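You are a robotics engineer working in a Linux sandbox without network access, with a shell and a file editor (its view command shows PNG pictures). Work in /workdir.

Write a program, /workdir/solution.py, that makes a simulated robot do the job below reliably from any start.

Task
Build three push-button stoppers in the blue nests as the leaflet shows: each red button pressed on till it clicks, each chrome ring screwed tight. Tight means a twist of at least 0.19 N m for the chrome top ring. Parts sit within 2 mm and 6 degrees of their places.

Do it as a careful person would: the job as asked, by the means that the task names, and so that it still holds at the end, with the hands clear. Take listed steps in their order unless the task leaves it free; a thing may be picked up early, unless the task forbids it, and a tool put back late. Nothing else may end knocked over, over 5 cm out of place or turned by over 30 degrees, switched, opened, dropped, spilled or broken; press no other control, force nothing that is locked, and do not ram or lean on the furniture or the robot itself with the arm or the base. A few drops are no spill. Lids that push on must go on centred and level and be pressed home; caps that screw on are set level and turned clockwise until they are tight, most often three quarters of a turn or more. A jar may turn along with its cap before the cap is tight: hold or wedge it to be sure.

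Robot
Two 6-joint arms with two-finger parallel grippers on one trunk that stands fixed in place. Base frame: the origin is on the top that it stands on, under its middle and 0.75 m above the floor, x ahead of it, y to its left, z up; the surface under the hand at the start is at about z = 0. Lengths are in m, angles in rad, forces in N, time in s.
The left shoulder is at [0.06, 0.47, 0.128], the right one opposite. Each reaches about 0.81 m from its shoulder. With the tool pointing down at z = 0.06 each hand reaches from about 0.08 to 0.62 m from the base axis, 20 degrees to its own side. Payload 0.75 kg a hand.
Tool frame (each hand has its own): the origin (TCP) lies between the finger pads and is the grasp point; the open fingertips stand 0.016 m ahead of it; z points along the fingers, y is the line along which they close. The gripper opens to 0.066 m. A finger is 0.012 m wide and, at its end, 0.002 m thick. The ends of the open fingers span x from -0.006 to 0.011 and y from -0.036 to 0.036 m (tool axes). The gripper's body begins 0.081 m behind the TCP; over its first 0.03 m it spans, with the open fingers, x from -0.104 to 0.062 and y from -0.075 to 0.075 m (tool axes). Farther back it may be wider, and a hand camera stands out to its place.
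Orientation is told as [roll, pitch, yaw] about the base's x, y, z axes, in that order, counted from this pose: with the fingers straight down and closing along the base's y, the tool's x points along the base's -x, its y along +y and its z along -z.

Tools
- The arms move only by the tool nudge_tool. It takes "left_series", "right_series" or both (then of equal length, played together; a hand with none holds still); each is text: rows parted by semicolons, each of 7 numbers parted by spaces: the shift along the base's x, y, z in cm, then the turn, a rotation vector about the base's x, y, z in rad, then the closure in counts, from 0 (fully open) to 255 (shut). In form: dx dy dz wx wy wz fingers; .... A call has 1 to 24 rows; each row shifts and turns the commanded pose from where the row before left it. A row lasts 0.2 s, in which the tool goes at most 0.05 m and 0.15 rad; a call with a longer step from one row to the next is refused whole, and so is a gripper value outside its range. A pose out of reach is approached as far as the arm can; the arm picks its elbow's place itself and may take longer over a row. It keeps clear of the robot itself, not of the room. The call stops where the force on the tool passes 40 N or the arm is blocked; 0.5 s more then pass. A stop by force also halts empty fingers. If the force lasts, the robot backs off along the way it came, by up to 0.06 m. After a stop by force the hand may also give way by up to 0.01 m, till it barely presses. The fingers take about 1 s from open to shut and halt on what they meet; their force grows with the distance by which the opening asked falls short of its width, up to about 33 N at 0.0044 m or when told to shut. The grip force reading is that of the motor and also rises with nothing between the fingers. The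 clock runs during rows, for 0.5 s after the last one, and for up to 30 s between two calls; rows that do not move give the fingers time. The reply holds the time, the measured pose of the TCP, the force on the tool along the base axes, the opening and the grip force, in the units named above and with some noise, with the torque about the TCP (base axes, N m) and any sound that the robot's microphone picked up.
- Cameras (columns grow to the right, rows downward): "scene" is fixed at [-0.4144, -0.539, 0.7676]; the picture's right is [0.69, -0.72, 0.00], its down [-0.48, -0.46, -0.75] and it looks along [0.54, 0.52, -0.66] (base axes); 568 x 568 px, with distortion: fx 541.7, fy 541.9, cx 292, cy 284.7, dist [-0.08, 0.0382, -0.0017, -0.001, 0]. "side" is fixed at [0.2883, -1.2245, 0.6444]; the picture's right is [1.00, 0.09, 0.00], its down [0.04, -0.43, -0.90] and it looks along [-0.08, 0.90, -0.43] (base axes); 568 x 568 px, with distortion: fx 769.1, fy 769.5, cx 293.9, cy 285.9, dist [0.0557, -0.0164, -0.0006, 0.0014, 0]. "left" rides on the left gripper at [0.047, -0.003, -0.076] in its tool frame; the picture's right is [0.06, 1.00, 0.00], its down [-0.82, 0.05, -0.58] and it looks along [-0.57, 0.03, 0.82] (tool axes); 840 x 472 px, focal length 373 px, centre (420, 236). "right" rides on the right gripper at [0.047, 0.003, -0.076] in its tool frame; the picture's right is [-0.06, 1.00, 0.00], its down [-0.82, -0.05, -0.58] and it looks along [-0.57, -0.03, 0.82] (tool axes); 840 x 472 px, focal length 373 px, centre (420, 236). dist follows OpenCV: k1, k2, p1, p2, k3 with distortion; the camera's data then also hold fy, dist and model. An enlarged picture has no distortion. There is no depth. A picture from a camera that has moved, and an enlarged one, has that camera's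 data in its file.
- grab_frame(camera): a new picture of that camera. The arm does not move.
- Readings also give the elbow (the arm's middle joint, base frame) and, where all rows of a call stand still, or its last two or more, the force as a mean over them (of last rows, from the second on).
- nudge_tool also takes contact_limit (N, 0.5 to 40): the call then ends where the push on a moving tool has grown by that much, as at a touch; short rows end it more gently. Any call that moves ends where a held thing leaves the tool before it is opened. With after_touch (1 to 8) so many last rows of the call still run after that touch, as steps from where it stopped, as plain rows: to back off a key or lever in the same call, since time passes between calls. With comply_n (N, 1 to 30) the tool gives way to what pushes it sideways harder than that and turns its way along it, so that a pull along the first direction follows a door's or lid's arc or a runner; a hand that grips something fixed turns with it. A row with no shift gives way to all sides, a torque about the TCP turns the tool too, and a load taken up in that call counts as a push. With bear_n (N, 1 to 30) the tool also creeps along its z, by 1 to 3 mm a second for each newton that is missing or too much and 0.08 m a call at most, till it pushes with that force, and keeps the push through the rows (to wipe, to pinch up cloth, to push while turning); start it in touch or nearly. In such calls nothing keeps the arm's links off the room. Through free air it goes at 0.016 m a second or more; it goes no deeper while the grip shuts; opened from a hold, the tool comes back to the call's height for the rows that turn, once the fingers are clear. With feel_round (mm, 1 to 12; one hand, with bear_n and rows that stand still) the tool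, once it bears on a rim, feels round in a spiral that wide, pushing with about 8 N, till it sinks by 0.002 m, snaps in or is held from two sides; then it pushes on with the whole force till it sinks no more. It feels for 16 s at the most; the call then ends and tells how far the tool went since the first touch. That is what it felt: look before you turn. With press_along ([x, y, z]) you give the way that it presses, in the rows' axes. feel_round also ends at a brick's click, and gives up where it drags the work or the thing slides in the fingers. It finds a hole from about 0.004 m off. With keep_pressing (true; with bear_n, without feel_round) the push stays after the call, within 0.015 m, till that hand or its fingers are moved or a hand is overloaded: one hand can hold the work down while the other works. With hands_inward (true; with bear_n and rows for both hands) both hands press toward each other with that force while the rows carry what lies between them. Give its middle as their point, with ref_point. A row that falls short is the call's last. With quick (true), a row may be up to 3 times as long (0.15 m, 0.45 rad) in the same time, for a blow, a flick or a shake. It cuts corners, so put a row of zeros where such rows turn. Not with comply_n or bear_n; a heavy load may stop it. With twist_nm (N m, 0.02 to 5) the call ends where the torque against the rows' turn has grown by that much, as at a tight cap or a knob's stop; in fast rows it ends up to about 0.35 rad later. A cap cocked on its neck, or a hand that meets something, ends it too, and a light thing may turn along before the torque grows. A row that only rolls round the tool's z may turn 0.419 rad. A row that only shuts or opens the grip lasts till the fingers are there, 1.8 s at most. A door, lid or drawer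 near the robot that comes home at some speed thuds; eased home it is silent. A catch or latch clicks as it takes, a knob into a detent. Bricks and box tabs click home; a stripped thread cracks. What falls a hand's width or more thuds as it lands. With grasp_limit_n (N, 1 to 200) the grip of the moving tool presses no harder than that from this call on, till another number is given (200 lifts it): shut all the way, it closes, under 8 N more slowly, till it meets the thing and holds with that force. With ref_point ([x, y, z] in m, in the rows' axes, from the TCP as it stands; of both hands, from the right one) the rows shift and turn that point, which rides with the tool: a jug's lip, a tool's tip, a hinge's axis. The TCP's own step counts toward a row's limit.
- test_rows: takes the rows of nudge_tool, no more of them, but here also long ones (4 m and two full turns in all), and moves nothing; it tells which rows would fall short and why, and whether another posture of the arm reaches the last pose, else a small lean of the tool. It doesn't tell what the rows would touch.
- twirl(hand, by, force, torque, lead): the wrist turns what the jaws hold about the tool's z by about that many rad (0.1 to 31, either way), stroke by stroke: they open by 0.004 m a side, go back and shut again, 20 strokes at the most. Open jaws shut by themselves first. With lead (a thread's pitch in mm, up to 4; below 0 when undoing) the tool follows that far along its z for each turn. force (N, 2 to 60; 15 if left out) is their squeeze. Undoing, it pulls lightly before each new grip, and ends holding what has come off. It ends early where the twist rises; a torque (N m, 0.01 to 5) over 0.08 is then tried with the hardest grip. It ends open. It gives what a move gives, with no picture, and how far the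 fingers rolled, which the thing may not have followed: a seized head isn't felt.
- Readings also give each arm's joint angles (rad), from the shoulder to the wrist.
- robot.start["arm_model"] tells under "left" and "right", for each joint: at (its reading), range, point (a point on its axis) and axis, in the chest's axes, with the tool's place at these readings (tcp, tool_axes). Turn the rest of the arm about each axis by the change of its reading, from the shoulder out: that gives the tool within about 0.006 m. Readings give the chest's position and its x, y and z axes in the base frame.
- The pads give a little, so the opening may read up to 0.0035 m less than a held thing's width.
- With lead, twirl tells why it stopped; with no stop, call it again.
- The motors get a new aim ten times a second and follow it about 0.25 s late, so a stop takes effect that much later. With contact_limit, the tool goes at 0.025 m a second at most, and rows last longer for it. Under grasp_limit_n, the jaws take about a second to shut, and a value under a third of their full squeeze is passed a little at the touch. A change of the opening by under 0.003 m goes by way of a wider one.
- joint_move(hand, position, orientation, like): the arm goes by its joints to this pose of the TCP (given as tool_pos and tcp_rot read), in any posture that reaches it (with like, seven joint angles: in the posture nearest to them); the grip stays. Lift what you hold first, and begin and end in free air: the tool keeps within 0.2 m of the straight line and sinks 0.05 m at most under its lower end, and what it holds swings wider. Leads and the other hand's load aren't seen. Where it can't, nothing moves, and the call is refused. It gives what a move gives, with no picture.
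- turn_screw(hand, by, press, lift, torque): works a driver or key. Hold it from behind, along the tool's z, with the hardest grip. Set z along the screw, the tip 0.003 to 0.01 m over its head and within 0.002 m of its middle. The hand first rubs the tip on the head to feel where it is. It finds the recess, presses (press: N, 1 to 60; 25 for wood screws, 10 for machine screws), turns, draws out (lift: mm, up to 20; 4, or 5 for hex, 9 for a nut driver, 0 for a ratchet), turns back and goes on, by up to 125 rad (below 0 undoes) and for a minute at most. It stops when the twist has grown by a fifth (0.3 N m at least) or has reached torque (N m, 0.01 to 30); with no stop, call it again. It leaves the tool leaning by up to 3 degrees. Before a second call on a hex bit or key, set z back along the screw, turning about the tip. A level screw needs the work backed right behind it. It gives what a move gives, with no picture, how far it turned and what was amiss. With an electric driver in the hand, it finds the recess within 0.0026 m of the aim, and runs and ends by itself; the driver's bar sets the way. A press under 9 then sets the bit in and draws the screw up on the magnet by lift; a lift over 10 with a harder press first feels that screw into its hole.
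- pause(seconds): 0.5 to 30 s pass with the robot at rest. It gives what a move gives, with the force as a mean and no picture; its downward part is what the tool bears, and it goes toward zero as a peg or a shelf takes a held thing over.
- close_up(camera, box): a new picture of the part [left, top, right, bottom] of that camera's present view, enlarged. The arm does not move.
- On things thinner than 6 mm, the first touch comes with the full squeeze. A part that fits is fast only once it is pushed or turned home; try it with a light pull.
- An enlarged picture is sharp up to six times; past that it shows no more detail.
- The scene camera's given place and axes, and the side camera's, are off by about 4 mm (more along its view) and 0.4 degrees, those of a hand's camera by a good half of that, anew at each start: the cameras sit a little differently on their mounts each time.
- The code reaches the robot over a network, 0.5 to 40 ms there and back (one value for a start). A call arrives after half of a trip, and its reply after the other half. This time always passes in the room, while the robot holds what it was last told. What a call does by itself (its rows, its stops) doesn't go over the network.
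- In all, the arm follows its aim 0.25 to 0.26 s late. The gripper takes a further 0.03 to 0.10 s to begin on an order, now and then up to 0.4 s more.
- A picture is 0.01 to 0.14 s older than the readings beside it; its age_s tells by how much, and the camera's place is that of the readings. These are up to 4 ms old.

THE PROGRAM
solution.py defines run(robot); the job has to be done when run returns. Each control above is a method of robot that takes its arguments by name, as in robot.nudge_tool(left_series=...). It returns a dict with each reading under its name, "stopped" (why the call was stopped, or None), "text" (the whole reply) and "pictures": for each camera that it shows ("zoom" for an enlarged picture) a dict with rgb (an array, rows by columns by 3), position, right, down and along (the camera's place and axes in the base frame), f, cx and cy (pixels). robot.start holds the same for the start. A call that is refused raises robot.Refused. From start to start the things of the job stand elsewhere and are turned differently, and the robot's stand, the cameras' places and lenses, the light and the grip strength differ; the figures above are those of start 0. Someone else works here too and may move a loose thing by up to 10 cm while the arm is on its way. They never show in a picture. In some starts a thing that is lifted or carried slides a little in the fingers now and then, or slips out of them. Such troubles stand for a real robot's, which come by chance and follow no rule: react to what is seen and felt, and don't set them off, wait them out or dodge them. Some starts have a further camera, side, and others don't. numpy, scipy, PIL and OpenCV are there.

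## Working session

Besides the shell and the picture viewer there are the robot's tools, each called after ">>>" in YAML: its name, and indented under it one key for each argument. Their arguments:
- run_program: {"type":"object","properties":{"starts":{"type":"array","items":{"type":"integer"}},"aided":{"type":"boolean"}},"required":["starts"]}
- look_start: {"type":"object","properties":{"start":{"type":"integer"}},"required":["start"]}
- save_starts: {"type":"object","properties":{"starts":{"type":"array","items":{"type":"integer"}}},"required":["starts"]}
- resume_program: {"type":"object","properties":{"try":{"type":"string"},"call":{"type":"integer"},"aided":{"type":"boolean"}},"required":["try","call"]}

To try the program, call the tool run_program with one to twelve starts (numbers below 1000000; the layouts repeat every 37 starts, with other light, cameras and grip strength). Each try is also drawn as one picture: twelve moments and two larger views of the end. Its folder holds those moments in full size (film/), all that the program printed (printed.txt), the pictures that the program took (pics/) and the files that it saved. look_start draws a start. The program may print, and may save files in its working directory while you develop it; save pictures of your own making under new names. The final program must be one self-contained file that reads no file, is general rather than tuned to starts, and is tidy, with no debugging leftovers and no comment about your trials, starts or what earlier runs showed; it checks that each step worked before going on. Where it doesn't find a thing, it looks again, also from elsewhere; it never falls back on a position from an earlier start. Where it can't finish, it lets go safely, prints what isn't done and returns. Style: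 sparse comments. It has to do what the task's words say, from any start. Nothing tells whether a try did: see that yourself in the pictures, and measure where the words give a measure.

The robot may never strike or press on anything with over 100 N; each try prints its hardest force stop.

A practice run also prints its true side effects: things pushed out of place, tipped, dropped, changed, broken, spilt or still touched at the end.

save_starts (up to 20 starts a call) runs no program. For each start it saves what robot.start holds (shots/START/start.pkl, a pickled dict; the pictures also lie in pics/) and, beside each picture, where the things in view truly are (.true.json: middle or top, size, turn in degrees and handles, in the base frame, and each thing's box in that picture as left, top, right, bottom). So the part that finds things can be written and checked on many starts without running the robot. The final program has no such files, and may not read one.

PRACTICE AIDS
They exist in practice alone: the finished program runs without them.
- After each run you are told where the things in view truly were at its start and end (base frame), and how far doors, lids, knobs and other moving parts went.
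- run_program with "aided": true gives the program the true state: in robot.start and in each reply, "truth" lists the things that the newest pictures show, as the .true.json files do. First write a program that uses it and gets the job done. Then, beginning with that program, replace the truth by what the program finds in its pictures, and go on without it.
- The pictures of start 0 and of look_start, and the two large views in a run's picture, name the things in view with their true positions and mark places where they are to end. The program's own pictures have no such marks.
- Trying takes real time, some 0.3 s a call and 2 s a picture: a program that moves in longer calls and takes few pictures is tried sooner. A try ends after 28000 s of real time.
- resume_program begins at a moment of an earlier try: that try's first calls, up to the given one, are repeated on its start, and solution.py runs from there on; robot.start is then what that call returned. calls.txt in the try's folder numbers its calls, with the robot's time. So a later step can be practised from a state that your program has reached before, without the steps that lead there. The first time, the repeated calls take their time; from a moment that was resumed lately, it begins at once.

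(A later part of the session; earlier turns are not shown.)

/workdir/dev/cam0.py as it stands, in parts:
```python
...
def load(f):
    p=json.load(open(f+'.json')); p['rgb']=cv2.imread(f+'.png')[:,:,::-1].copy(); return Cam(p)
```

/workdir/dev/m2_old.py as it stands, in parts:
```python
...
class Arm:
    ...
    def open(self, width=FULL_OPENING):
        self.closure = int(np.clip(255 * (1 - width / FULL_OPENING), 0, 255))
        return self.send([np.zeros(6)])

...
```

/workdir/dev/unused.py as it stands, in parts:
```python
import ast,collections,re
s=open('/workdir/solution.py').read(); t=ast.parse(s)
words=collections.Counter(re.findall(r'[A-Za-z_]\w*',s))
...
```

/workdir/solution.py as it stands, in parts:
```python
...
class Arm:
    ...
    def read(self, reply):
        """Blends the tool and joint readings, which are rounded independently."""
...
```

View /workdir/v/m.png

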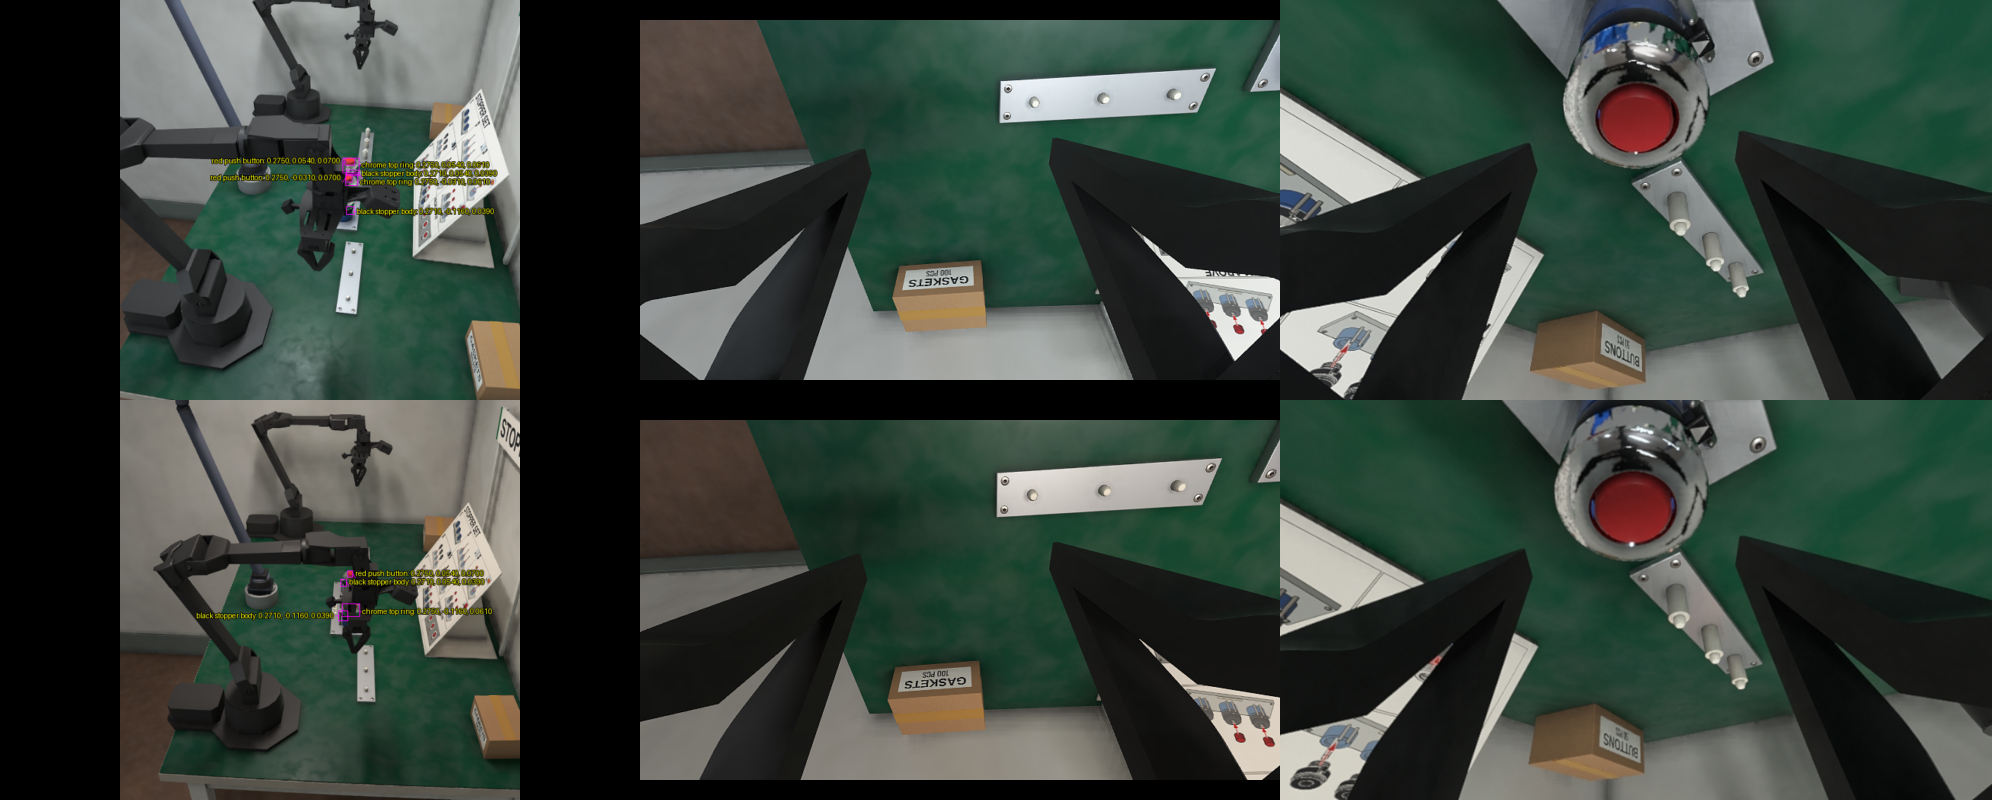

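>>> run_program:
  starts: [32,33,34,35,36,1003,2117,3251,4373,5419,6547,7681]
  aided: false

```text
start 32: the program ran to its end; ended at 1132 s after 869 calls; force stops 0; side effects: none; picture: runs/027_start32/film.png
truly, at the start (base frame, m): white stopper valve middle [0.593, 0.293, 0.031], turned -105.0 degrees; orange valve gasket middle [0.365, 0.37, 0.036], turned -90.0 degrees; black stopper body middle [0.47, 0.426, 0.021], turned 24.0 degrees; small steel spring middle [0.239, -0.386, 0.011], turned -81.0 degrees; white stopper valve middle [0.197, 0.295, 0.031], turned -128.0 degrees; orange valve gasket middle [0.365, 0.3, 0.036], turned -90.0 degrees; black stopper body middle [0.447, 0.118, 0.021], turned -119.0 degrees; small steel spring middle [0.442, -0.003, 0.011], turned 45.0 degrees; white stopper valve middle [0.201, 0.076, 0.031], turned 135.0 degrees; orange valve gasket middle [0.365, 0.23, 0.036], turned -90.0 degrees; black stopper body middle [0.287, 0.248, 0.021], turned 103.0 degrees; small steel spring middle [0.422, -0.198, 0.011], turned 117.0 degrees; red push button middle [0.524, -0.312, 0.008], turned 23.0 degrees; chrome top ring middle [0.416, -0.109, 0.01], turned 81.0 degrees; red push button middle [0.165, -0.265, 0.008], turned -100.0 degrees; chrome top ring middle [0.319, -0.473, 0.01], turned 37.0 degrees
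truly, at the end (base frame, m): white stopper valve middle [0.325, 0.02, 0.041], turned -46.0 degrees; orange valve gasket middle [0.325, 0.104, 0.016], turned -34.0 degrees; black stopper body middle [0.321, 0.104, 0.039], turned -93.0 degrees; small steel spring middle [0.326, -0.065, 0.051], turned -110.0 degrees; orange valve gasket middle [0.326, 0.019, 0.016], turned 11.0 degrees; black stopper body middle [0.321, -0.066, 0.039], turned -93.0 degrees; small steel spring middle [0.325, 0.104, 0.051], turned 88.0 degrees; white stopper valve middle [0.325, -0.065, 0.041], turned 60.0 degrees; orange valve gasket middle [0.326, -0.065, 0.016], turned 47.0 degrees; black stopper body middle [0.321, 0.019, 0.039], turned -92.0 degrees; small steel spring middle [0.325, 0.019, 0.051], turned 133.0 degrees; red push button middle [0.325, -0.065, 0.07], turned 67.0 degrees; chrome top ring middle [0.325, 0.019, 0.061], turned -149.0 degrees; red push button middle [0.325, 0.02, 0.07], turned 169.0 degrees; chrome top ring middle [0.325, -0.066, 0.061], turned -111.0 degrees; red push button middle [0.325, 0.105, 0.07], turned 54.0 degrees

start 33: the program ran to its end; ended at 1244 s after 922 calls; force stops 0; side effects: none; picture: runs/027_start33/film.png
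truly, at the start (base frame, m): white stopper valve middle [0.238, 0.328, 0.031], turned 78.0 degrees; orange valve gasket middle [0.315, 0.42, 0.036], turned -90.0 degrees; black stopper body middle [0.361, 0.144, 0.021], turned 41.0 degrees; small steel spring middle [0.162, 0.011, 0.011], turned -58.0 degrees; white stopper valve middle [0.125, 0.136, 0.031], turned 14.0 degrees; orange valve gasket middle [0.315, 0.35, 0.036], turned -90.0 degrees; black stopper body middle [0.399, 0.288, 0.021], turned -148.0 degrees; small steel spring middle [0.437, -0.227, 0.011], turned 3.0 degrees; white stopper valve middle [0.202, 0.208, 0.031], turned -77.0 degrees; orange valve gasket middle [0.315, 0.28, 0.036], turned -90.0 degrees; black stopper body middle [0.226, 0.5, 0.021], turned -138.0 degrees; small steel spring middle [0.303, -0.243, 0.017], turned -54.0 degrees; red push button middle [0.421, -0.182, 0.008], turned -82.0 degrees; chrome top ring middle [0.358, 0.038, 0.01], turned 129.0 degrees; red push button middle [0.101, -0.315, 0.008], turned 154.0 degrees; chrome top ring middle [0.181, -0.092, 0.01], turned 125.0 degrees
truly, at the end (base frame, m): white stopper valve middle [0.275, 0.155, 0.041], turned 122.0 degrees; black stopper body middle [0.271, -0.016, 0.039], turned -92.0 degrees; small steel spring middle [0.275, 0.069, 0.051], turned 13.0 degrees; white stopper valve middle [0.275, -0.016, 0.041], turned 13.0 degrees; orange valve gasket middle [0.275, 0.069, 0.016], turned -39.0 degrees; black stopper body middle [0.271, 0.069, 0.039], turned -93.0 degrees; white stopper valve middle [0.275, 0.069, 0.041], turned -19.0 degrees; orange valve gasket middle [0.275, -0.016, 0.016], turned -35.0 degrees; black stopper body middle [0.271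, 0.154, 0.039], turned -93.0 degrees; small steel spring middle [0.275, 0.154, 0.051], turned -57.0 degrees; red push button middle [0.275, 0.155, 0.07], turned -84.0 degrees; chrome top ring middle [0.275, 0.069, 0.061], turned 101.0 degrees; red push button middle [0.275, -0.016, 0.07], turned -117.0 degrees; chrome top ring middle [0.275, 0.154, 0.061], turned 19.0 degrees; red push button middle [0.275, 0.069, 0.07], turned -37.0 degrees; chrome top ring middle [0.275, -0.016, 0.061], turned 84.0 degrees

start 34: the program ran to its end; ended at 1205 s after 911 calls; force stops 0; side effects: none; picture: runs/027_start34/film.png
truly, at the start (base frame, m): white stopper valve middle [0.003, 0.316, 0.031], turned -174.0 degrees; orange valve gasket middle [0.265, 0.37, 0.036], turned -90.0 degrees; black stopper body middle [0.358, 0.186, 0.021], turned 51.0 degrees; small steel spring middle [0.312, -0.148, 0.011], turned 154.0 degrees; white stopper valve middle [0.571, 0.322, 0.031], turned 6.0 degrees; orange valve gasket middle [0.265, 0.3, 0.036], turned -90.0 degrees; black stopper body middle [0.21, 0.439, 0.021], turned -57.0 degrees; small steel spring middle [0.466, -0.323, 0.011], turned 160.0 degrees; white stopper valve middle [0.353, 0.472, 0.031], turned -27.0 degrees; orange valve gasket middle [0.265, 0.23, 0.036], turned -90.0 degrees; black stopper body middle [0.337, -0.04, 0.021], turned -132.0 degrees; small steel spring middle [0.322, -0.434, 0.011], turned 85.0 degrees; red push button middle [0.071, -0.342, 0.008], turned -46.0 degrees; chrome top ring middle [0.497, -0.224, 0.01], turned 108.0 degrees; red push button middle [0.136, 0.105, 0.008], turned -120.0 degrees; chrome top ring middle [0.085, -0.119, 0.01], turned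 151.0 degrees
truly, at the end (base frame, m): white stopper valve middle [0.225, -0.065, 0.041], turned 73.0 degrees; black stopper body middle [0.221, 0.019, 0.039], turned -93.0 degrees; small steel spring middle [0.225, 0.104, 0.051], turned 86.0 degrees; orange valve gasket middle [0.225, 0.02, 0.016], turned -39.0 degrees; black stopper body middle [0.221, 0.104, 0.039], turned -93.0 degrees; small steel spring middle [0.225, 0.019, 0.051], turned 40.0 degrees; white stopper valve middle [0.225, 0.104, 0.041], turned 154.0 degrees; black stopper body middle [0.221, -0.066, 0.039], turned -93.0 degrees; small steel spring middle [0.225, -0.066, 0.051], turned 78.0 degrees; red push button middle [0.225, -0.065, 0.07], turned -138.0 degrees; chrome top ring middle [0.225, -0.066, 0.061], turned 21.0 degrees; red push button middle [0.225, 0.104, 0.07], turned -107.0 degrees; chrome top ring middle [0.225, 0.104, 0.061], turned -126.0 degrees; red push button middle [0.225, 0.019, 0.07], turned -73.0 degrees; chrome top ring middle [0.225, 0.019, 0.061], turned -145.0 degrees; box of buttons middle [0.545, 0.47, 0.035], turned -96.0 degrees

start 35: the program ran to its end; ended at 1236 s after 919 calls; force stops 0; side effects: none; picture: runs/027_start35/film.png
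truly, at the start (base frame, m): white stopper valve middle [0.354, 0.558, 0.031], turned 150.0 degrees; orange valve gasket middle [0.315, 0.42, 0.036], turned -90.0 degrees; black stopper body middle [0.384, 0.096, 0.021], turned 133.0 degrees; small steel spring middle [0.407, -0.013, 0.011], turned 6.0 degrees; white stopper valve middle [0.182, 0.187, 0.031], turned 73.0 degrees; orange valve gasket middle [0.315, 0.35, 0.036], turned -90.0 degrees; black stopper body middle [0.471, 0.535, 0.021], turned -178.0 degrees; small steel spring middle [0.364, -0.304, 0.011], turned 164.0 degrees; white stopper valve middle [0.105, 0.011, 0.031], turned -51.0 degrees; orange valve gasket middle [0.315, 0.28, 0.036], turned -90.0 degrees; black stopper body middle [0.464, 0.341, 0.021], turned 124.0 degrees; small steel spring middle [0.327, -0.326, 0.008], turned 0.0 degrees; red push button middle [0.5, -0.27, 0.008], turned -152.0 degrees; chrome top ring middle [0.398, -0.103, 0.01], turned 32.0 degrees; red push button middle [0.155, -0.201, 0.008], turned 163.0 degrees; chrome top ring middle [0.062, -0.116, 0.01], turned 163.0 degrees
truly, at the end (base frame, m): white stopper valve middle [0.275, 0.154, 0.041], turned 134.0 degrees; orange valve gasket middle [0.275, 0.154, 0.016], turned -66.0 degrees; black stopper body middle [0.271, -0.016, 0.039], turned -93.0 degrees; small steel spring middle [0.275, 0.069, 0.051], turned 61.0 degrees; white stopper valve middle [0.275, 0.07, 0.041], turned 147.0 degrees; orange valve gasket middle [0.274, 0.069, 0.016], turned -38.0 degrees; black stopper body middle [0.271, 0.154, 0.039], turned -93.0 degrees; small steel spring middle [0.275, -0.016, 0.051], turned 142.0 degrees; white stopper valve middle [0.275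, -0.016, 0.041], turned 81.0 degrees; orange valve gasket middle [0.275, -0.016, 0.016], turned -36.0 degrees; black stopper body middle [0.271, 0.069, 0.039], turned -93.0 degrees; small steel spring middle [0.275, 0.154, 0.051], turned 97.0 degrees; red push button middle [0.275, -0.016, 0.07], turned -124.0 degrees; chrome top ring middle [0.275, 0.154, 0.061], turned -120.0 degrees; red push button middle [0.275, 0.07, 0.07], turned 146.0 degrees; chrome top ring middle [0.275, 0.069, 0.061], turned -50.0 degrees

start 36: the program ran to its end; ended at 1082 s after 858 calls; force stops 0; side effects: none; picture: runs/027_start36/film.png
truly, at the start (base frame, m): white stopper valve middle [0.221, 0.394, 0.031], turned 4.0 degrees; orange valve gasket middle [0.365, 0.37, 0.036], turned -90.0 degrees; black stopper body middle [0.456, 0.328, 0.021], turned -78.0 degrees; small steel spring middle [0.493, -0.205, 0.011], turned -49.0 degrees; white stopper valve middle [0.27, 0.236, 0.031], turned 178.0 degrees; orange valve gasket middle [0.365, 0.3, 0.036], turned -90.0 degrees; black stopper body middle [0.426, 0.45, 0.021], turned -132.0 degrees; small steel spring middle [0.462, -0.249, 0.011], turned 77.0 degrees; white stopper valve middle [0.501, 0.48, 0.031], turned 78.0 degrees; orange valve gasket middle [0.365, 0.23, 0.036], turned -90.0 degrees; black stopper body middle [0.456, 0.126, 0.021], turned -154.0 degrees; small steel spring middle [0.228, -0.218, 0.011], turned 172.0 degrees; red push button middle [0.264, -0.366, 0.008], turned 73.0 degrees; chrome top ring middle [0.433, -0.004, 0.01], turned -23.0 degrees; red push button middle [0.222, 0.113, 0.008], turned 179.0 degrees; chrome top ring middle [0.452, -0.107, 0.01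], turned -125.0 degrees
truly, at the end (base frame, m): white stopper valve middle [0.326, 0.02, 0.041], turned -161.0 degrees; orange valve gasket middle [0.325, 0.104, 0.016], turned -67.0 degrees; black stopper body middle [0.321, 0.019, 0.039], turned -92.0 degrees; small steel spring middle [0.324, 0.104, 0.051], turned 15.0 degrees; white stopper valve middle [0.325, -0.065, 0.041], turned -174.0 degrees; orange valve gasket middle [0.325, 0.019, 0.016], turned -41.0 degrees; black stopper body middle [0.321, 0.104, 0.039], turned -92.0 degrees; small steel spring middle [0.325, -0.065, 0.051], turned -25.0 degrees; white stopper valve middle [0.325, 0.104, 0.041], turned 77.0 degrees; orange valve gasket middle [0.326, -0.065, 0.016], turned 146.0 degrees; black stopper body middle [0.321, -0.066, 0.039], turned -93.0 degrees; small steel spring middle [0.325, 0.019, 0.051], turned 165.0 degrees; red push button middle [0.325, -0.065, 0.07], turned 42.0 degrees; chrome top ring middle [0.325, 0.104, 0.061], turned 169.0 degrees; red push button middle [0.325, 0.104, 0.07], turned -153.0 degrees; chrome top ring middle [0.325, 0.019, 0.061], turned 88.0 degrees
a spring does not lie as expected

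start 1003: the program ran to its end; ended at 1123 s after 859 calls; force stops 0; side effects: none; picture: runs/027_start1003/film.png
truly, at the start (base frame, m): white stopper valve middle [0.428, 0.376, 0.031], turned -66.0 degrees; orange valve gasket middle [0.365, 0.42, 0.036], turned -90.0 degrees; black stopper body middle [0.44, 0.531, 0.021], turned -112.0 degrees; small steel spring middle [0.426, -0.375, 0.011], turned 6.0 degrees; white stopper valve middle [0.323, 0.545, 0.031], turned -35.0 degrees; orange valve gasket middle [0.365, 0.35, 0.036], turned -90.0 degrees; black stopper body middle [0.234, 0.25, 0.021], turned 97.0 degrees; small steel spring middle [0.193, -0.061, 0.011], turned 7.0 degrees; white stopper valve middle [0.43, 0.281, 0.031], turned -21.0 degrees; orange valve gasket middle [0.365, 0.28, 0.036], turned -90.0 degrees; black stopper body middle [0.19, 0.083, 0.021], turned -60.0 degrees; small steel spring middle [0.573, -0.215, 0.011], turned -69.0 degrees; red push button middle [0.47, -0.007, 0.008], turned -139.0 degrees; chrome top ring middle [0.208, -0.155, 0.01], turned -133.0 degrees; red push button middle [0.292, -0.142, 0.008], turned 131.0 degrees; chrome top ring middle [0.14, -0.343, 0.01], turned -87.0 degrees
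truly, at the end (base frame, m): white stopper valve middle [0.325, 0.07, 0.041], turned -51.0 degrees; orange valve gasket middle [0.325, 0.154, 0.016], turned -63.0 degrees; black stopper body middle [0.321, 0.154, 0.039], turned -92.0 degrees; small steel spring middle [0.325, -0.016, 0.051], turned -18.0 degrees; white stopper valve middle [0.325, 0.155, 0.041], turned -49.0 degrees; orange valve gasket middle [0.325, 0.069, 0.016], turned -24.0 degrees; black stopper body middle [0.321, 0.069, 0.039], turned -93.0 degrees; small steel spring middle [0.325, 0.155, 0.051], turned 71.0 degrees; white stopper valve middle [0.325, -0.016, 0.041], turned -48.0 degrees; orange valve gasket middle [0.325, -0.016, 0.016], turned 132.0 degrees; black stopper body middle [0.321, -0.016, 0.039], turned -93.0 degrees; small steel spring middle [0.325, 0.069, 0.051], turned -44.0 degrees; red push button middle [0.325, 0.155, 0.07], turned -97.0 degrees; chrome top ring middle [0.325, 0.154, 0.061], turned -60.0 degrees; red push button middle [0.325, 0.069, 0.07], turned 166.0 degrees; chrome top ring middle [0.325, -0.016, 0.061], turned -161.0 degrees

start 2117: the program ran to its end; ended at 1093 s after 873 calls; force stops 0; side effects: none; picture: runs/027_start2117/film.png
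truly, at the start (base frame, m): white stopper valve middle [0.031, 0.261, 0.031], turned 147.0 degrees; orange valve gasket middle [0.265, 0.42, 0.036], turned -90.0 degrees; black stopper body middle [0.364, 0.517, 0.021], turned -55.0 degrees; small steel spring middle [0.302, 0.037, 0.011], turned 114.0 degrees; white stopper valve middle [0.17, 0.387, 0.031], turned -76.0 degrees; orange valve gasket middle [0.265, 0.35, 0.036], turned -90.0 degrees; black stopper body middle [0.127, 0.246, 0.021], turned -135.0 degrees; small steel spring middle [0.248, -0.175, 0.017], turned 33.0 degrees; white stopper valve middle [0.386, 0.38, 0.031], turned -177.0 degrees; orange valve gasket middle [0.265, 0.28, 0.036], turned -90.0 degrees; black stopper body middle [0.222, 0.539, 0.021], turned 38.0 degrees; small steel spring middle [0.015, -0.118, 0.011], turned -24.0 degrees; red push button middle [0.102, -0.081, 0.008], turned -154.0 degrees; chrome top ring middle [0.158, -0.276, 0.01], turned 129.0 degrees; red push button middle [0.186, -0.123, 0.008], turned 29.0 degrees; chrome top ring middle [0.335, 0.102, 0.01], turned 106.0 degrees
truly, at the end (base frame, m): white stopper valve middle [0.225, -0.015, 0.041], turned 70.0 degrees; orange valve gasket middle [0.225, 0.154, 0.016], turned 164.0 degrees; black stopper body middle [0.221, 0.069, 0.039], turned -93.0 degrees; small steel spring middle [0.225, 0.154, 0.051], turned 112.0 degrees; white stopper valve middle [0.225, 0.154, 0.041], turned -33.0 degrees; black stopper body middle [0.221, -0.016, 0.039], turned -93.0 degrees; small steel spring middle [0.225, -0.016, 0.051], turned -33.0 degrees; white stopper valve middle [0.225, 0.07, 0.041], turned -1.0 degrees; black stopper body middle [0.221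, 0.154, 0.039], turned -93.0 degrees; small steel spring middle [0.225, 0.07, 0.051], turned -31.0 degrees; red push button middle [0.225, 0.154, 0.07], turned -81.0 degrees; chrome top ring middle [0.225, -0.016, 0.061], turned 41.0 degrees; red push button middle [0.225, 0.07, 0.07], turned 25.0 degrees; chrome top ring middle [0.225, 0.154, 0.061], turned -92.0 degrees; red push button middle [0.225, -0.015, 0.07], turned 120.0 degrees; chrome top ring middle [0.225, 0.069, 0.061], turned 42.0 degrees

start 3251: the program ran to its end; ended at 1159 s after 876 calls; force stops 0; side effects: none; picture: runs/027_start3251/film.png
truly, at the start (base frame, m): white stopper valve middle [0.593, 0.293, 0.031], turned -105.0 degrees; orange valve gasket middle [0.365, 0.37, 0.036], turned -90.0 degrees; black stopper body middle [0.47, 0.426, 0.021], turned 24.0 degrees; small steel spring middle [0.239, -0.386, 0.011], turned -81.0 degrees; white stopper valve middle [0.197, 0.295, 0.031], turned -128.0 degrees; orange valve gasket middle [0.365, 0.3, 0.036], turned -90.0 degrees; black stopper body middle [0.447, 0.118, 0.021], turned -119.0 degrees; small steel spring middle [0.442, -0.003, 0.011], turned 45.0 degrees; white stopper valve middle [0.201, 0.076, 0.031], turned 135.0 degrees; orange valve gasket middle [0.365, 0.23, 0.036], turned -90.0 degrees; black stopper body middle [0.287, 0.248, 0.021], turned 103.0 degrees; small steel spring middle [0.422, -0.198, 0.011], turned 117.0 degrees; red push button middle [0.524, -0.312, 0.008], turned 23.0 degrees; chrome top ring middle [0.416, -0.109, 0.01], turned 81.0 degrees; red push button middle [0.165, -0.265, 0.008], turned -100.0 degrees; chrome top ring middle [0.319, -0.473, 0.01],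 turned 37.0 degrees
truly, at the end (base frame, m): white stopper valve middle [0.325, 0.02, 0.041], turned -150.0 degrees; orange valve gasket middle [0.325, 0.104, 0.016], turned -38.0 degrees; black stopper body middle [0.321, 0.104, 0.039], turned -93.0 degrees; small steel spring middle [0.325, -0.065, 0.051], turned -107.0 degrees; white stopper valve middle [0.325, 0.105, 0.041], turned -74.0 degrees; black stopper body middle [0.321, -0.065, 0.039], turned -92.0 degrees; small steel spring middle [0.325, 0.105, 0.051], turned 75.0 degrees; white stopper valve middle [0.325, -0.065, 0.041], turned 57.0 degrees; black stopper body middle [0.321, 0.019, 0.039], turned -92.0 degrees; small steel spring middle [0.325, 0.019, 0.051], turned 134.0 degrees; red push button middle [0.325, -0.065, 0.07], turned 66.0 degrees; chrome top ring middle [0.325, 0.019, 0.061], turned -148.0 degrees; red push button middle [0.325, 0.02, 0.07], turned -55.0 degrees; chrome top ring middle [0.325, -0.066, 0.061], turned -113.0 degrees; red push button middle [0.325, 0.105, 0.07], turned 53.0 degrees; chrome top ring middle [0.325, 0.104, 0.061], turned -1.0 degrees
a button is not where it was

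start 4373: the program ran to its end; ended at 1288 s after 965 calls; force stops 0; side effects: none; picture: runs/027_start4373/film.png
truly, at the start (base frame, m): white stopper valve middle [0.21, 0.22, 0.031], turned 138.0 degrees; orange valve gasket middle [0.365, 0.37, 0.036], turned -90.0 degrees; black stopper body middle [0.444, 0.436, 0.021], turned 18.0 degrees; small steel spring middle [0.284, -0.266, 0.011], turned -127.0 degrees; white stopper valve middle [0.101, 0.263, 0.031], turned 95.0 degrees; orange valve gasket middle [0.365, 0.3, 0.036], turned -90.0 degrees; black stopper body middle [0.426, 0.049, 0.021], turned -11.0 degrees; small steel spring middle [0.246, -0.264, 0.011], turned -3.0 degrees; white stopper valve middle [0.474, 0.314, 0.031], turned 78.0 degrees; orange valve gasket middle [0.365, 0.23, 0.036], turned -90.0 degrees; black stopper body middle [0.2, 0.447, 0.021], turned 3.0 degrees; small steel spring middle [0.478, -0.02, 0.011], turned 160.0 degrees; red push button middle [0.446, -0.198, 0.008], turned 95.0 degrees; chrome top ring middle [0.1, -0.03, 0.01], turned 14.0 degrees; red push button middle [0.423, -0.065, 0.008], turned 136.0 degrees; chrome top ring middle [0.397, -0.46, 0.01], turned -44.0 degrees
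truly, at the end (base frame, m): white stopper valve middle [0.325, -0.065, 0.041], turned -176.0 degrees; orange valve gasket middle [0.325, 0.104, 0.016], turned -67.0 degrees; black stopper body middle [0.321, 0.019, 0.039], turned -93.0 degrees; small steel spring middle [0.325, -0.065, 0.051], turned -133.0 degrees; white stopper valve middle [0.325, 0.019, 0.041], turned -11.0 degrees; orange valve gasket middle [0.325, 0.019, 0.016], turned -39.0 degrees; black stopper body middle [0.321, -0.066, 0.039], turned -93.0 degrees; small steel spring middle [0.325, 0.019, 0.051], turned 43.0 degrees; white stopper valve middle [0.325, 0.105, 0.041], turned 106.0 degrees; orange valve gasket middle [0.326, -0.065, 0.016], turned 146.0 degrees; black stopper body middle [0.321, 0.104, 0.039], turned -92.0 degrees; small steel spring middle [0.325, 0.104, 0.051], turned 170.0 degrees; red push button middle [0.325, 0.019, 0.07], turned 124.0 degrees; chrome top ring middle [0.325, 0.104, 0.061], turned -168.0 degrees; red push button middle [0.325, 0.105, 0.07], turned 90.0 degrees; chrome top ring middle [0.325, -0.066, 0.061], turned 165.0 degrees
a body cannot be taken that way
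a body cannot be taken that way

start 5419: the program ran to its end; ended at 1163 s after 893 calls; force stops 0; side effects: none; picture: runs/027_start5419/film.png
truly, at the start (base frame, m): white stopper valve middle [0.15, 0.27, 0.031], turned -132.0 degrees; orange valve gasket middle [0.315, 0.32, 0.036], turned -90.0 degrees; black stopper body middle [0.058, 0.305, 0.021], turned 176.0 degrees; small steel spring middle [0.443, -0.323, 0.011], turned 167.0 degrees; white stopper valve middle [0.418, 0.298, 0.031], turned -52.0 degrees; orange valve gasket middle [0.315, 0.25, 0.036], turned -90.0 degrees; black stopper body middle [0.368, 0.445, 0.021], turned -63.0 degrees; small steel spring middle [0.359, -0.203, 0.011], turned 12.0 degrees; white stopper valve middle [0.223, -0.211, 0.031], turned 140.0 degrees; orange valve gasket middle [0.315, 0.18, 0.036], turned -90.0 degrees; black stopper body middle [0.377, 0.061, 0.021], turned -172.0 degrees; small steel spring middle [0.246, -0.312, 0.011], turned -57.0 degrees; red push button middle [0.183, 0.051, 0.008], turned -5.0 degrees; chrome top ring middle [0.375, -0.073, 0.01], turned -11.0 degrees; red push button middle [0.115, -0.19, 0.008], turned -27.0 degrees; chrome top ring middle [0.084, -0.09, 0.01], turned -83.0 degrees
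truly, at the end (base frame, m): white stopper valve middle [0.275, -0.031, 0.041], turned 76.0 degrees; orange valve gasket middle [0.275, 0.054, 0.016], turned -67.0 degrees; black stopper body middle [0.271, -0.031, 0.039], turned -93.0 degrees; small steel spring middle [0.276, -0.116, 0.051], turned 104.0 degrees; white stopper valve middle [0.275, 0.054, 0.041], turned -21.0 degrees; orange valve gasket middle [0.275, -0.031, 0.016], turned 162.0 degrees; black stopper body middle [0.271, 0.054, 0.039], turned -93.0 degrees; white stopper valve middle [0.275, -0.116, 0.041], turned 77.0 degrees; orange valve gasket middle [0.275, -0.115, 0.016], turned -98.0 degrees; black stopper body middle [0.271, -0.115, 0.039], turned -92.0 degrees; red push button middle [0.275, 0.054, 0.07], turned 8.0 degrees; chrome top ring middle [0.275, 0.054, 0.061], turned 106.0 degrees; red push button middle [0.275, -0.031, 0.07], turned -87.0 degrees; chrome top ring middle [0.275, -0.031, 0.061], turned 33.0 degrees; red push button middle [0.275, -0.115, 0.07], turned 25.0 degrees; chrome top ring middle [0.275, -0.116, 0.061], turned 168.0 degrees

start 6547: the program ran to its end; ended at 1387 s after 984 calls; force stops 0; side effects: none; picture: runs/027_start6547/film.png
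truly, at the start (base frame, m): white stopper valve middle [0.354, 0.558, 0.031], turned 150.0 degrees; orange valve gasket middle [0.315, 0.42, 0.036], turned -90.0 degrees; black stopper body middle [0.384, 0.096, 0.021], turned 133.0 degrees; small steel spring middle [0.407, -0.013, 0.011], turned 6.0 degrees; white stopper valve middle [0.182, 0.188, 0.031], turned 73.0 degrees; orange valve gasket middle [0.315, 0.35, 0.036], turned -90.0 degrees; black stopper body middle [0.47, 0.535, 0.021], turned -178.0 degrees; small steel spring middle [0.365, -0.304, 0.011], turned 164.0 degrees; white stopper valve middle [0.105, 0.011, 0.031], turned -51.0 degrees; orange valve gasket middle [0.315, 0.28, 0.036], turned -90.0 degrees; black stopper body middle [0.464, 0.341, 0.021], turned 124.0 degrees; small steel spring middle [0.327, -0.326, 0.008], turned 0.0 degrees; red push button middle [0.5, -0.269, 0.008], turned -152.0 degrees; chrome top ring middle [0.398, -0.102, 0.01], turned 32.0 degrees; red push button middle [0.155, -0.201, 0.008], turned 163.0 degrees; chrome top ring middle [0.062, -0.116, 0.01], turned 163.0 degrees
truly, at the end (base frame, m): orange valve gasket middle [0.275, 0.154, 0.016], turned -168.0 degrees; black stopper body middle [0.271, 0.154, 0.039], turned -93.0 degrees; small steel spring middle [0.275, 0.069, 0.051], turned 3.0 degrees; white stopper valve middle [0.275, 0.07, 0.041], turned -34.0 degrees; orange valve gasket middle [0.275, 0.069, 0.016], turned -33.0 degrees; black stopper body middle [0.271, 0.069, 0.039], turned -93.0 degrees; small steel spring middle [0.274, -0.016, 0.051], turned 146.0 degrees; white stopper valve middle [0.275, -0.015, 0.041], turned 81.0 degrees; orange valve gasket middle [0.275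, -0.016, 0.016], turned -1.0 degrees; black stopper body middle [0.271, -0.016, 0.039], turned -93.0 degrees; small steel spring middle [0.274, 0.154, 0.051], turned 105.0 degrees; red push button middle [0.275, -0.015, 0.07], turned -123.0 degrees; chrome top ring middle [0.275, 0.069, 0.061], turned -136.0 degrees; red push button middle [0.275, 0.07, 0.07], turned 145.0 degrees; chrome top ring middle [0.275, 0.154, 0.061], turned -141.0 degrees; red push button middle [0.275, 0.155, 0.07], turned -164.0 degrees
a spring is not where it was

start 7681: the program ran to its end; ended at 1104 s after 864 calls; force stops 0; side effects: none; picture: runs/027_start7681/film.png
truly, at the start (base frame, m): white stopper valve middle [0.429, 0.454, 0.031], turned 89.0 degrees; orange valve gasket middle [0.315, 0.37, 0.036], turned -90.0 degrees; black stopper body middle [0.404, 0.294, 0.021], turned -68.0 degrees; small steel spring middle [0.376, 0.078, 0.011], turned 85.0 degrees; white stopper valve middle [0.384, 0.194, 0.031], turned 97.0 degrees; orange valve gasket middle [0.315, 0.3, 0.036], turned -90.0 degrees; black stopper body middle [0.211, 0.248, 0.021], turned -17.0 degrees; small steel spring middle [0.331, -0.342, 0.017], turned 39.0 degrees; white stopper valve middle [0.178, 0.064, 0.031], turned 53.0 degrees; orange valve gasket middle [0.315, 0.23, 0.036], turned -90.0 degrees; black stopper body middle [0.4, -0.096, 0.021], turned -153.0 degrees; small steel spring middle [0.214, -0.145, 0.011], turned 143.0 degrees; red push button middle [0.12, 0.021, 0.008], turned -168.0 degrees; chrome top ring middle [0.132, -0.351, 0.01], turned 116.0 degrees; red push button middle [0.184, -0.026, 0.008], turned -112.0 degrees; chrome top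 ring middle [0.355, -0.434, 0.01], turned -156.0 degrees
truly, at the end (base frame, m): white stopper valve middle [0.275, 0.105, 0.041], turned 88.0 degrees; black stopper body middle [0.271, 0.104, 0.039], turned -93.0 degrees; white stopper valve middle [0.275, 0.02, 0.041], turned -42.0 degrees; black stopper body middle [0.271, 0.019, 0.039], turned -93.0 degrees; white stopper valve middle [0.275, -0.066, 0.041], turned 157.0 degrees; black stopper body middle [0.271, -0.066, 0.039], turned -93.0 degrees; small steel spring middle [0.275, 0.019, 0.051], turned -102.0 degrees; red push button middle [0.275, 0.105, 0.07], turned -49.0 degrees; chrome top ring middle [0.275, 0.104, 0.061], turned 100.0 degrees; red push button middle [0.275, 0.02, 0.07], turned -113.0 degrees; chrome top ring middle [0.275, -0.066, 0.061], turned 52.0 degrees; red push button middle [0.275, -0.066, 0.07], turned -59.0 degrees; chrome top ring middle [0.275, 0.019, 0.061], turned -99.0 degrees; box of buttons middle [0.595, 0.47, 0.035], turned -96.0 degrees; box of gaskets middle [0.605, -0.45, 0.03], turned -87.0 degrees
a spring is not where it was
```

```bash
cd /workdir
python3 - <<'E'
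import cv2,glob,numpy as np,json
ims=[];wide=[]
for s in (32,33,34,35,36,1003,2117,3251,4373,5419,6547,7681):
    assert open(f'/workdir/runs/027_start{s}/solution.py').read()==open('/workdir/solution.py').read()
    f=sorted(glob.glob(f'/workdir/runs/027_start{s}/film/*.png'))[-1]
    im=cv2.imread(f); h,w=im.shape[:2]
    r,g,b=im[...,2].astype(int),im[...,1].astype(int),im[...,0].astype(int)
    m=(r>150)&(g<80)&(b<80)
    ys,xs=np.nonzero(m); cx,cy=(int(np.median(xs)),int(np.median(ys))) if len(xs) else (w//2,h//2)
    c=cv2.copyMakeBorder(im,200,200,200,200,0)[cy+200-90:cy+200+110,cx+200-120:cx+200+120]
    c=cv2.resize(c,None,fx=2,fy=2,interpolation=cv2.INTER_CUBIC); cv2.putText(c,str(s),(5,25),0,.8,(0,255,255),2); ims.append(c)
cv2.imwrite('/workdir/v/m.png',np.vstack([np.hstack(ims[i:i+4]) for i in (0,4,8)]))
E
```

```text
(no output)
```

View /workdir/v/m.png

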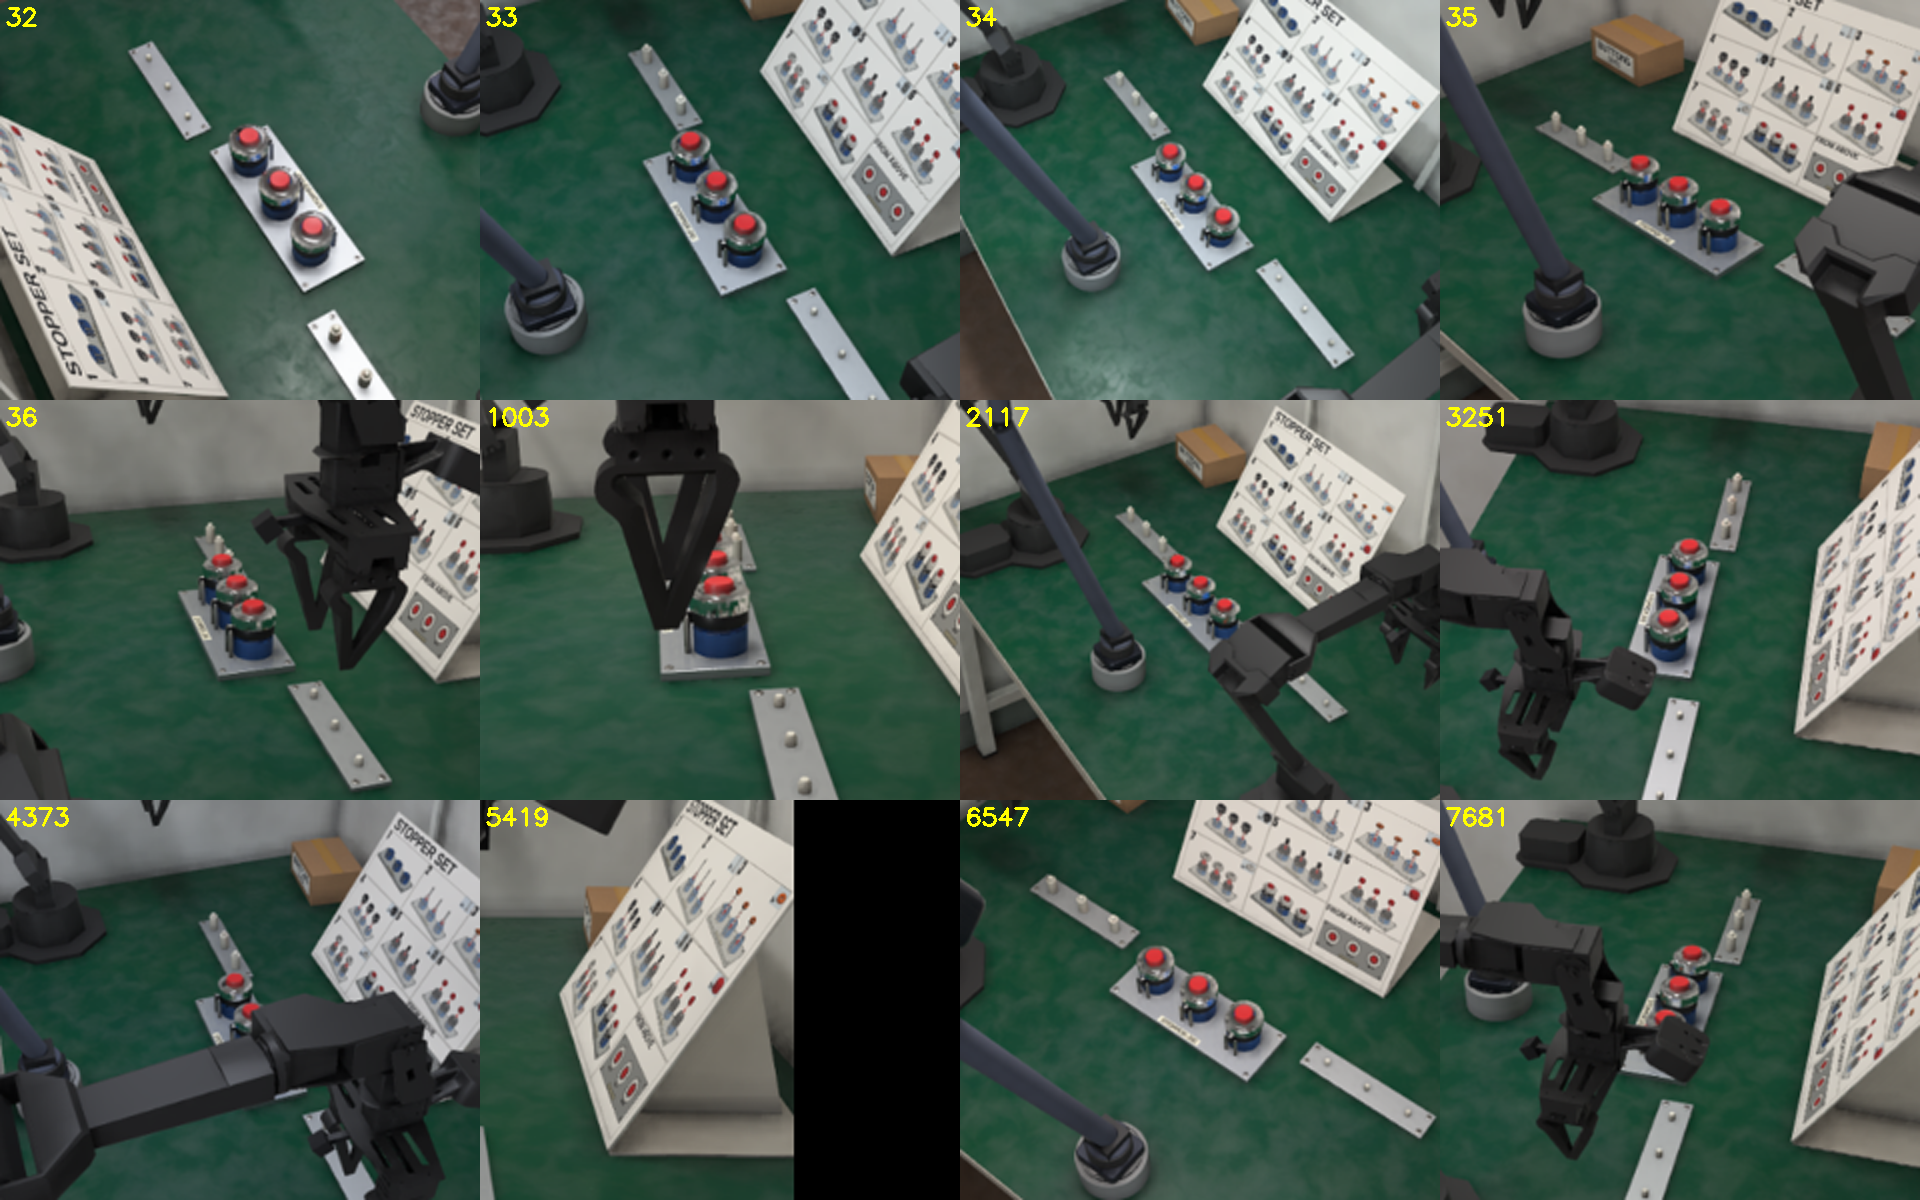

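View /workdir/runs/027_start7681/film.png

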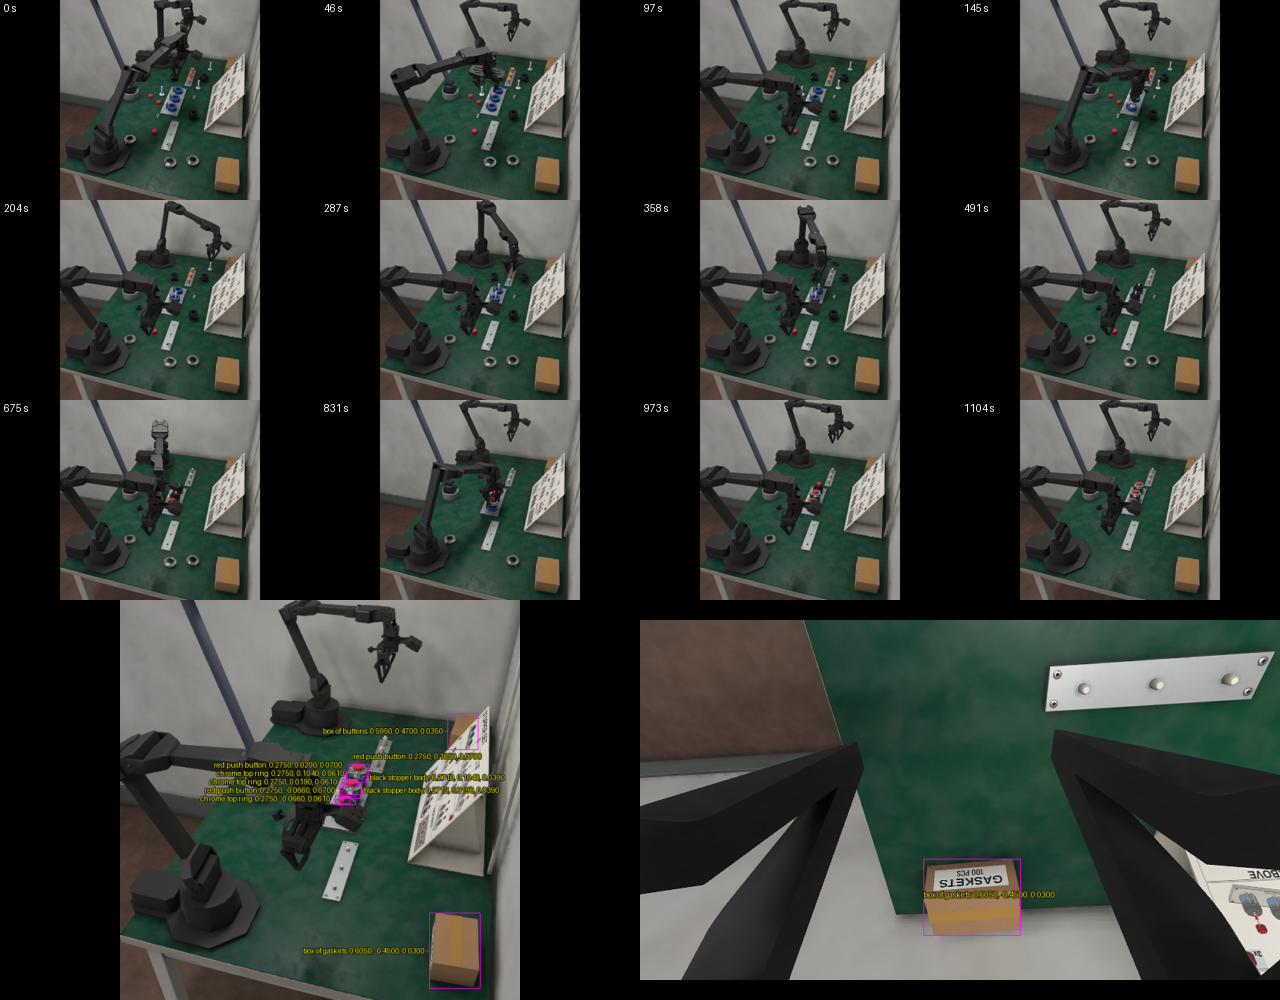

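```bash
cd /workdir; python3 - <<'E'
import cv2,glob,numpy as np,json,os
def pics(run):
    return sorted([f for f in glob.glob(f'/workdir/runs/{run}/pics/*.png') if '/000_' not in f],key=lambda f:int(os.path.basename(f).split('_')[0]))
def proj(f,P):
    j=json.load(open(f[:-4]+'.json')); d=np.array(P)-j['position']; z=d@j['along']
    return (np.array([d@j['right'],d@j['down']])/max(z,1e-3)*j['f']+[j['cx'],j['cy']],z)
def crop(f,P,label,half=.045):
    uv,z=proj(f,P); r=int(half/z*373); im=cv2.copyMakeBorder(cv2.imread(f),600,600,600,600,0); x,y=(uv+600).astype(int)
    c=cv2.resize(im[y-r:y+r,x-r:x+r],(200,200),interpolation=cv2.INTER_AREA); c=(255*(c/255)**.75).astype(np.uint8)
    cv2.putText(c,label,(3,14),0,.45,(0,255,255),1); return c
def seen(run,P,zmax):
    out=[]
    for f in pics(run):
        uv,z=proj(f,P)
        if .05<z<zmax and 60<uv[0]<780 and 20<uv[1]<300: out.append(f)
    return out
rows=[]
for run,P in (('026_start25',[.275,-.116,.06]),('027_start1003',[.325,.069,.06]),('027_start4373',[.325,.019,.06])):
    fs=seen(run,P,.4)[-9:]; rows.append(np.hstack([crop(f,P,run[9:]+' #'+os.path.basename(f).split('_')[0],.06) for f in fs]))
for y in (-.066,.019,.104):
    P=[.275,y,.045]; fs=[f for f in seen('027_start7681',P,.24) if np.hypot(*(np.array(json.load(open(f[:-4]+'.json'))['position'][:2])-P[:2]))<.075 and json.load(open(f[:-4]+'.json'))['position'][2]>.185]
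    fs=[fs[int(i)] for i in np.linspace(0,len(fs)-1,9)] if len(fs)>9 else fs
    r=[crop(f,P,f'7681 y{y} #'+os.path.basename(f).split('_')[0]) for f in fs]; r+=[np.zeros((200,200,3),np.uint8)]*(9-len(r)); rows.append(np.hstack(r))
cv2.imwrite('/workdir/v/m.png',np.vstack(rows))
E
```

```text
(no output)
```

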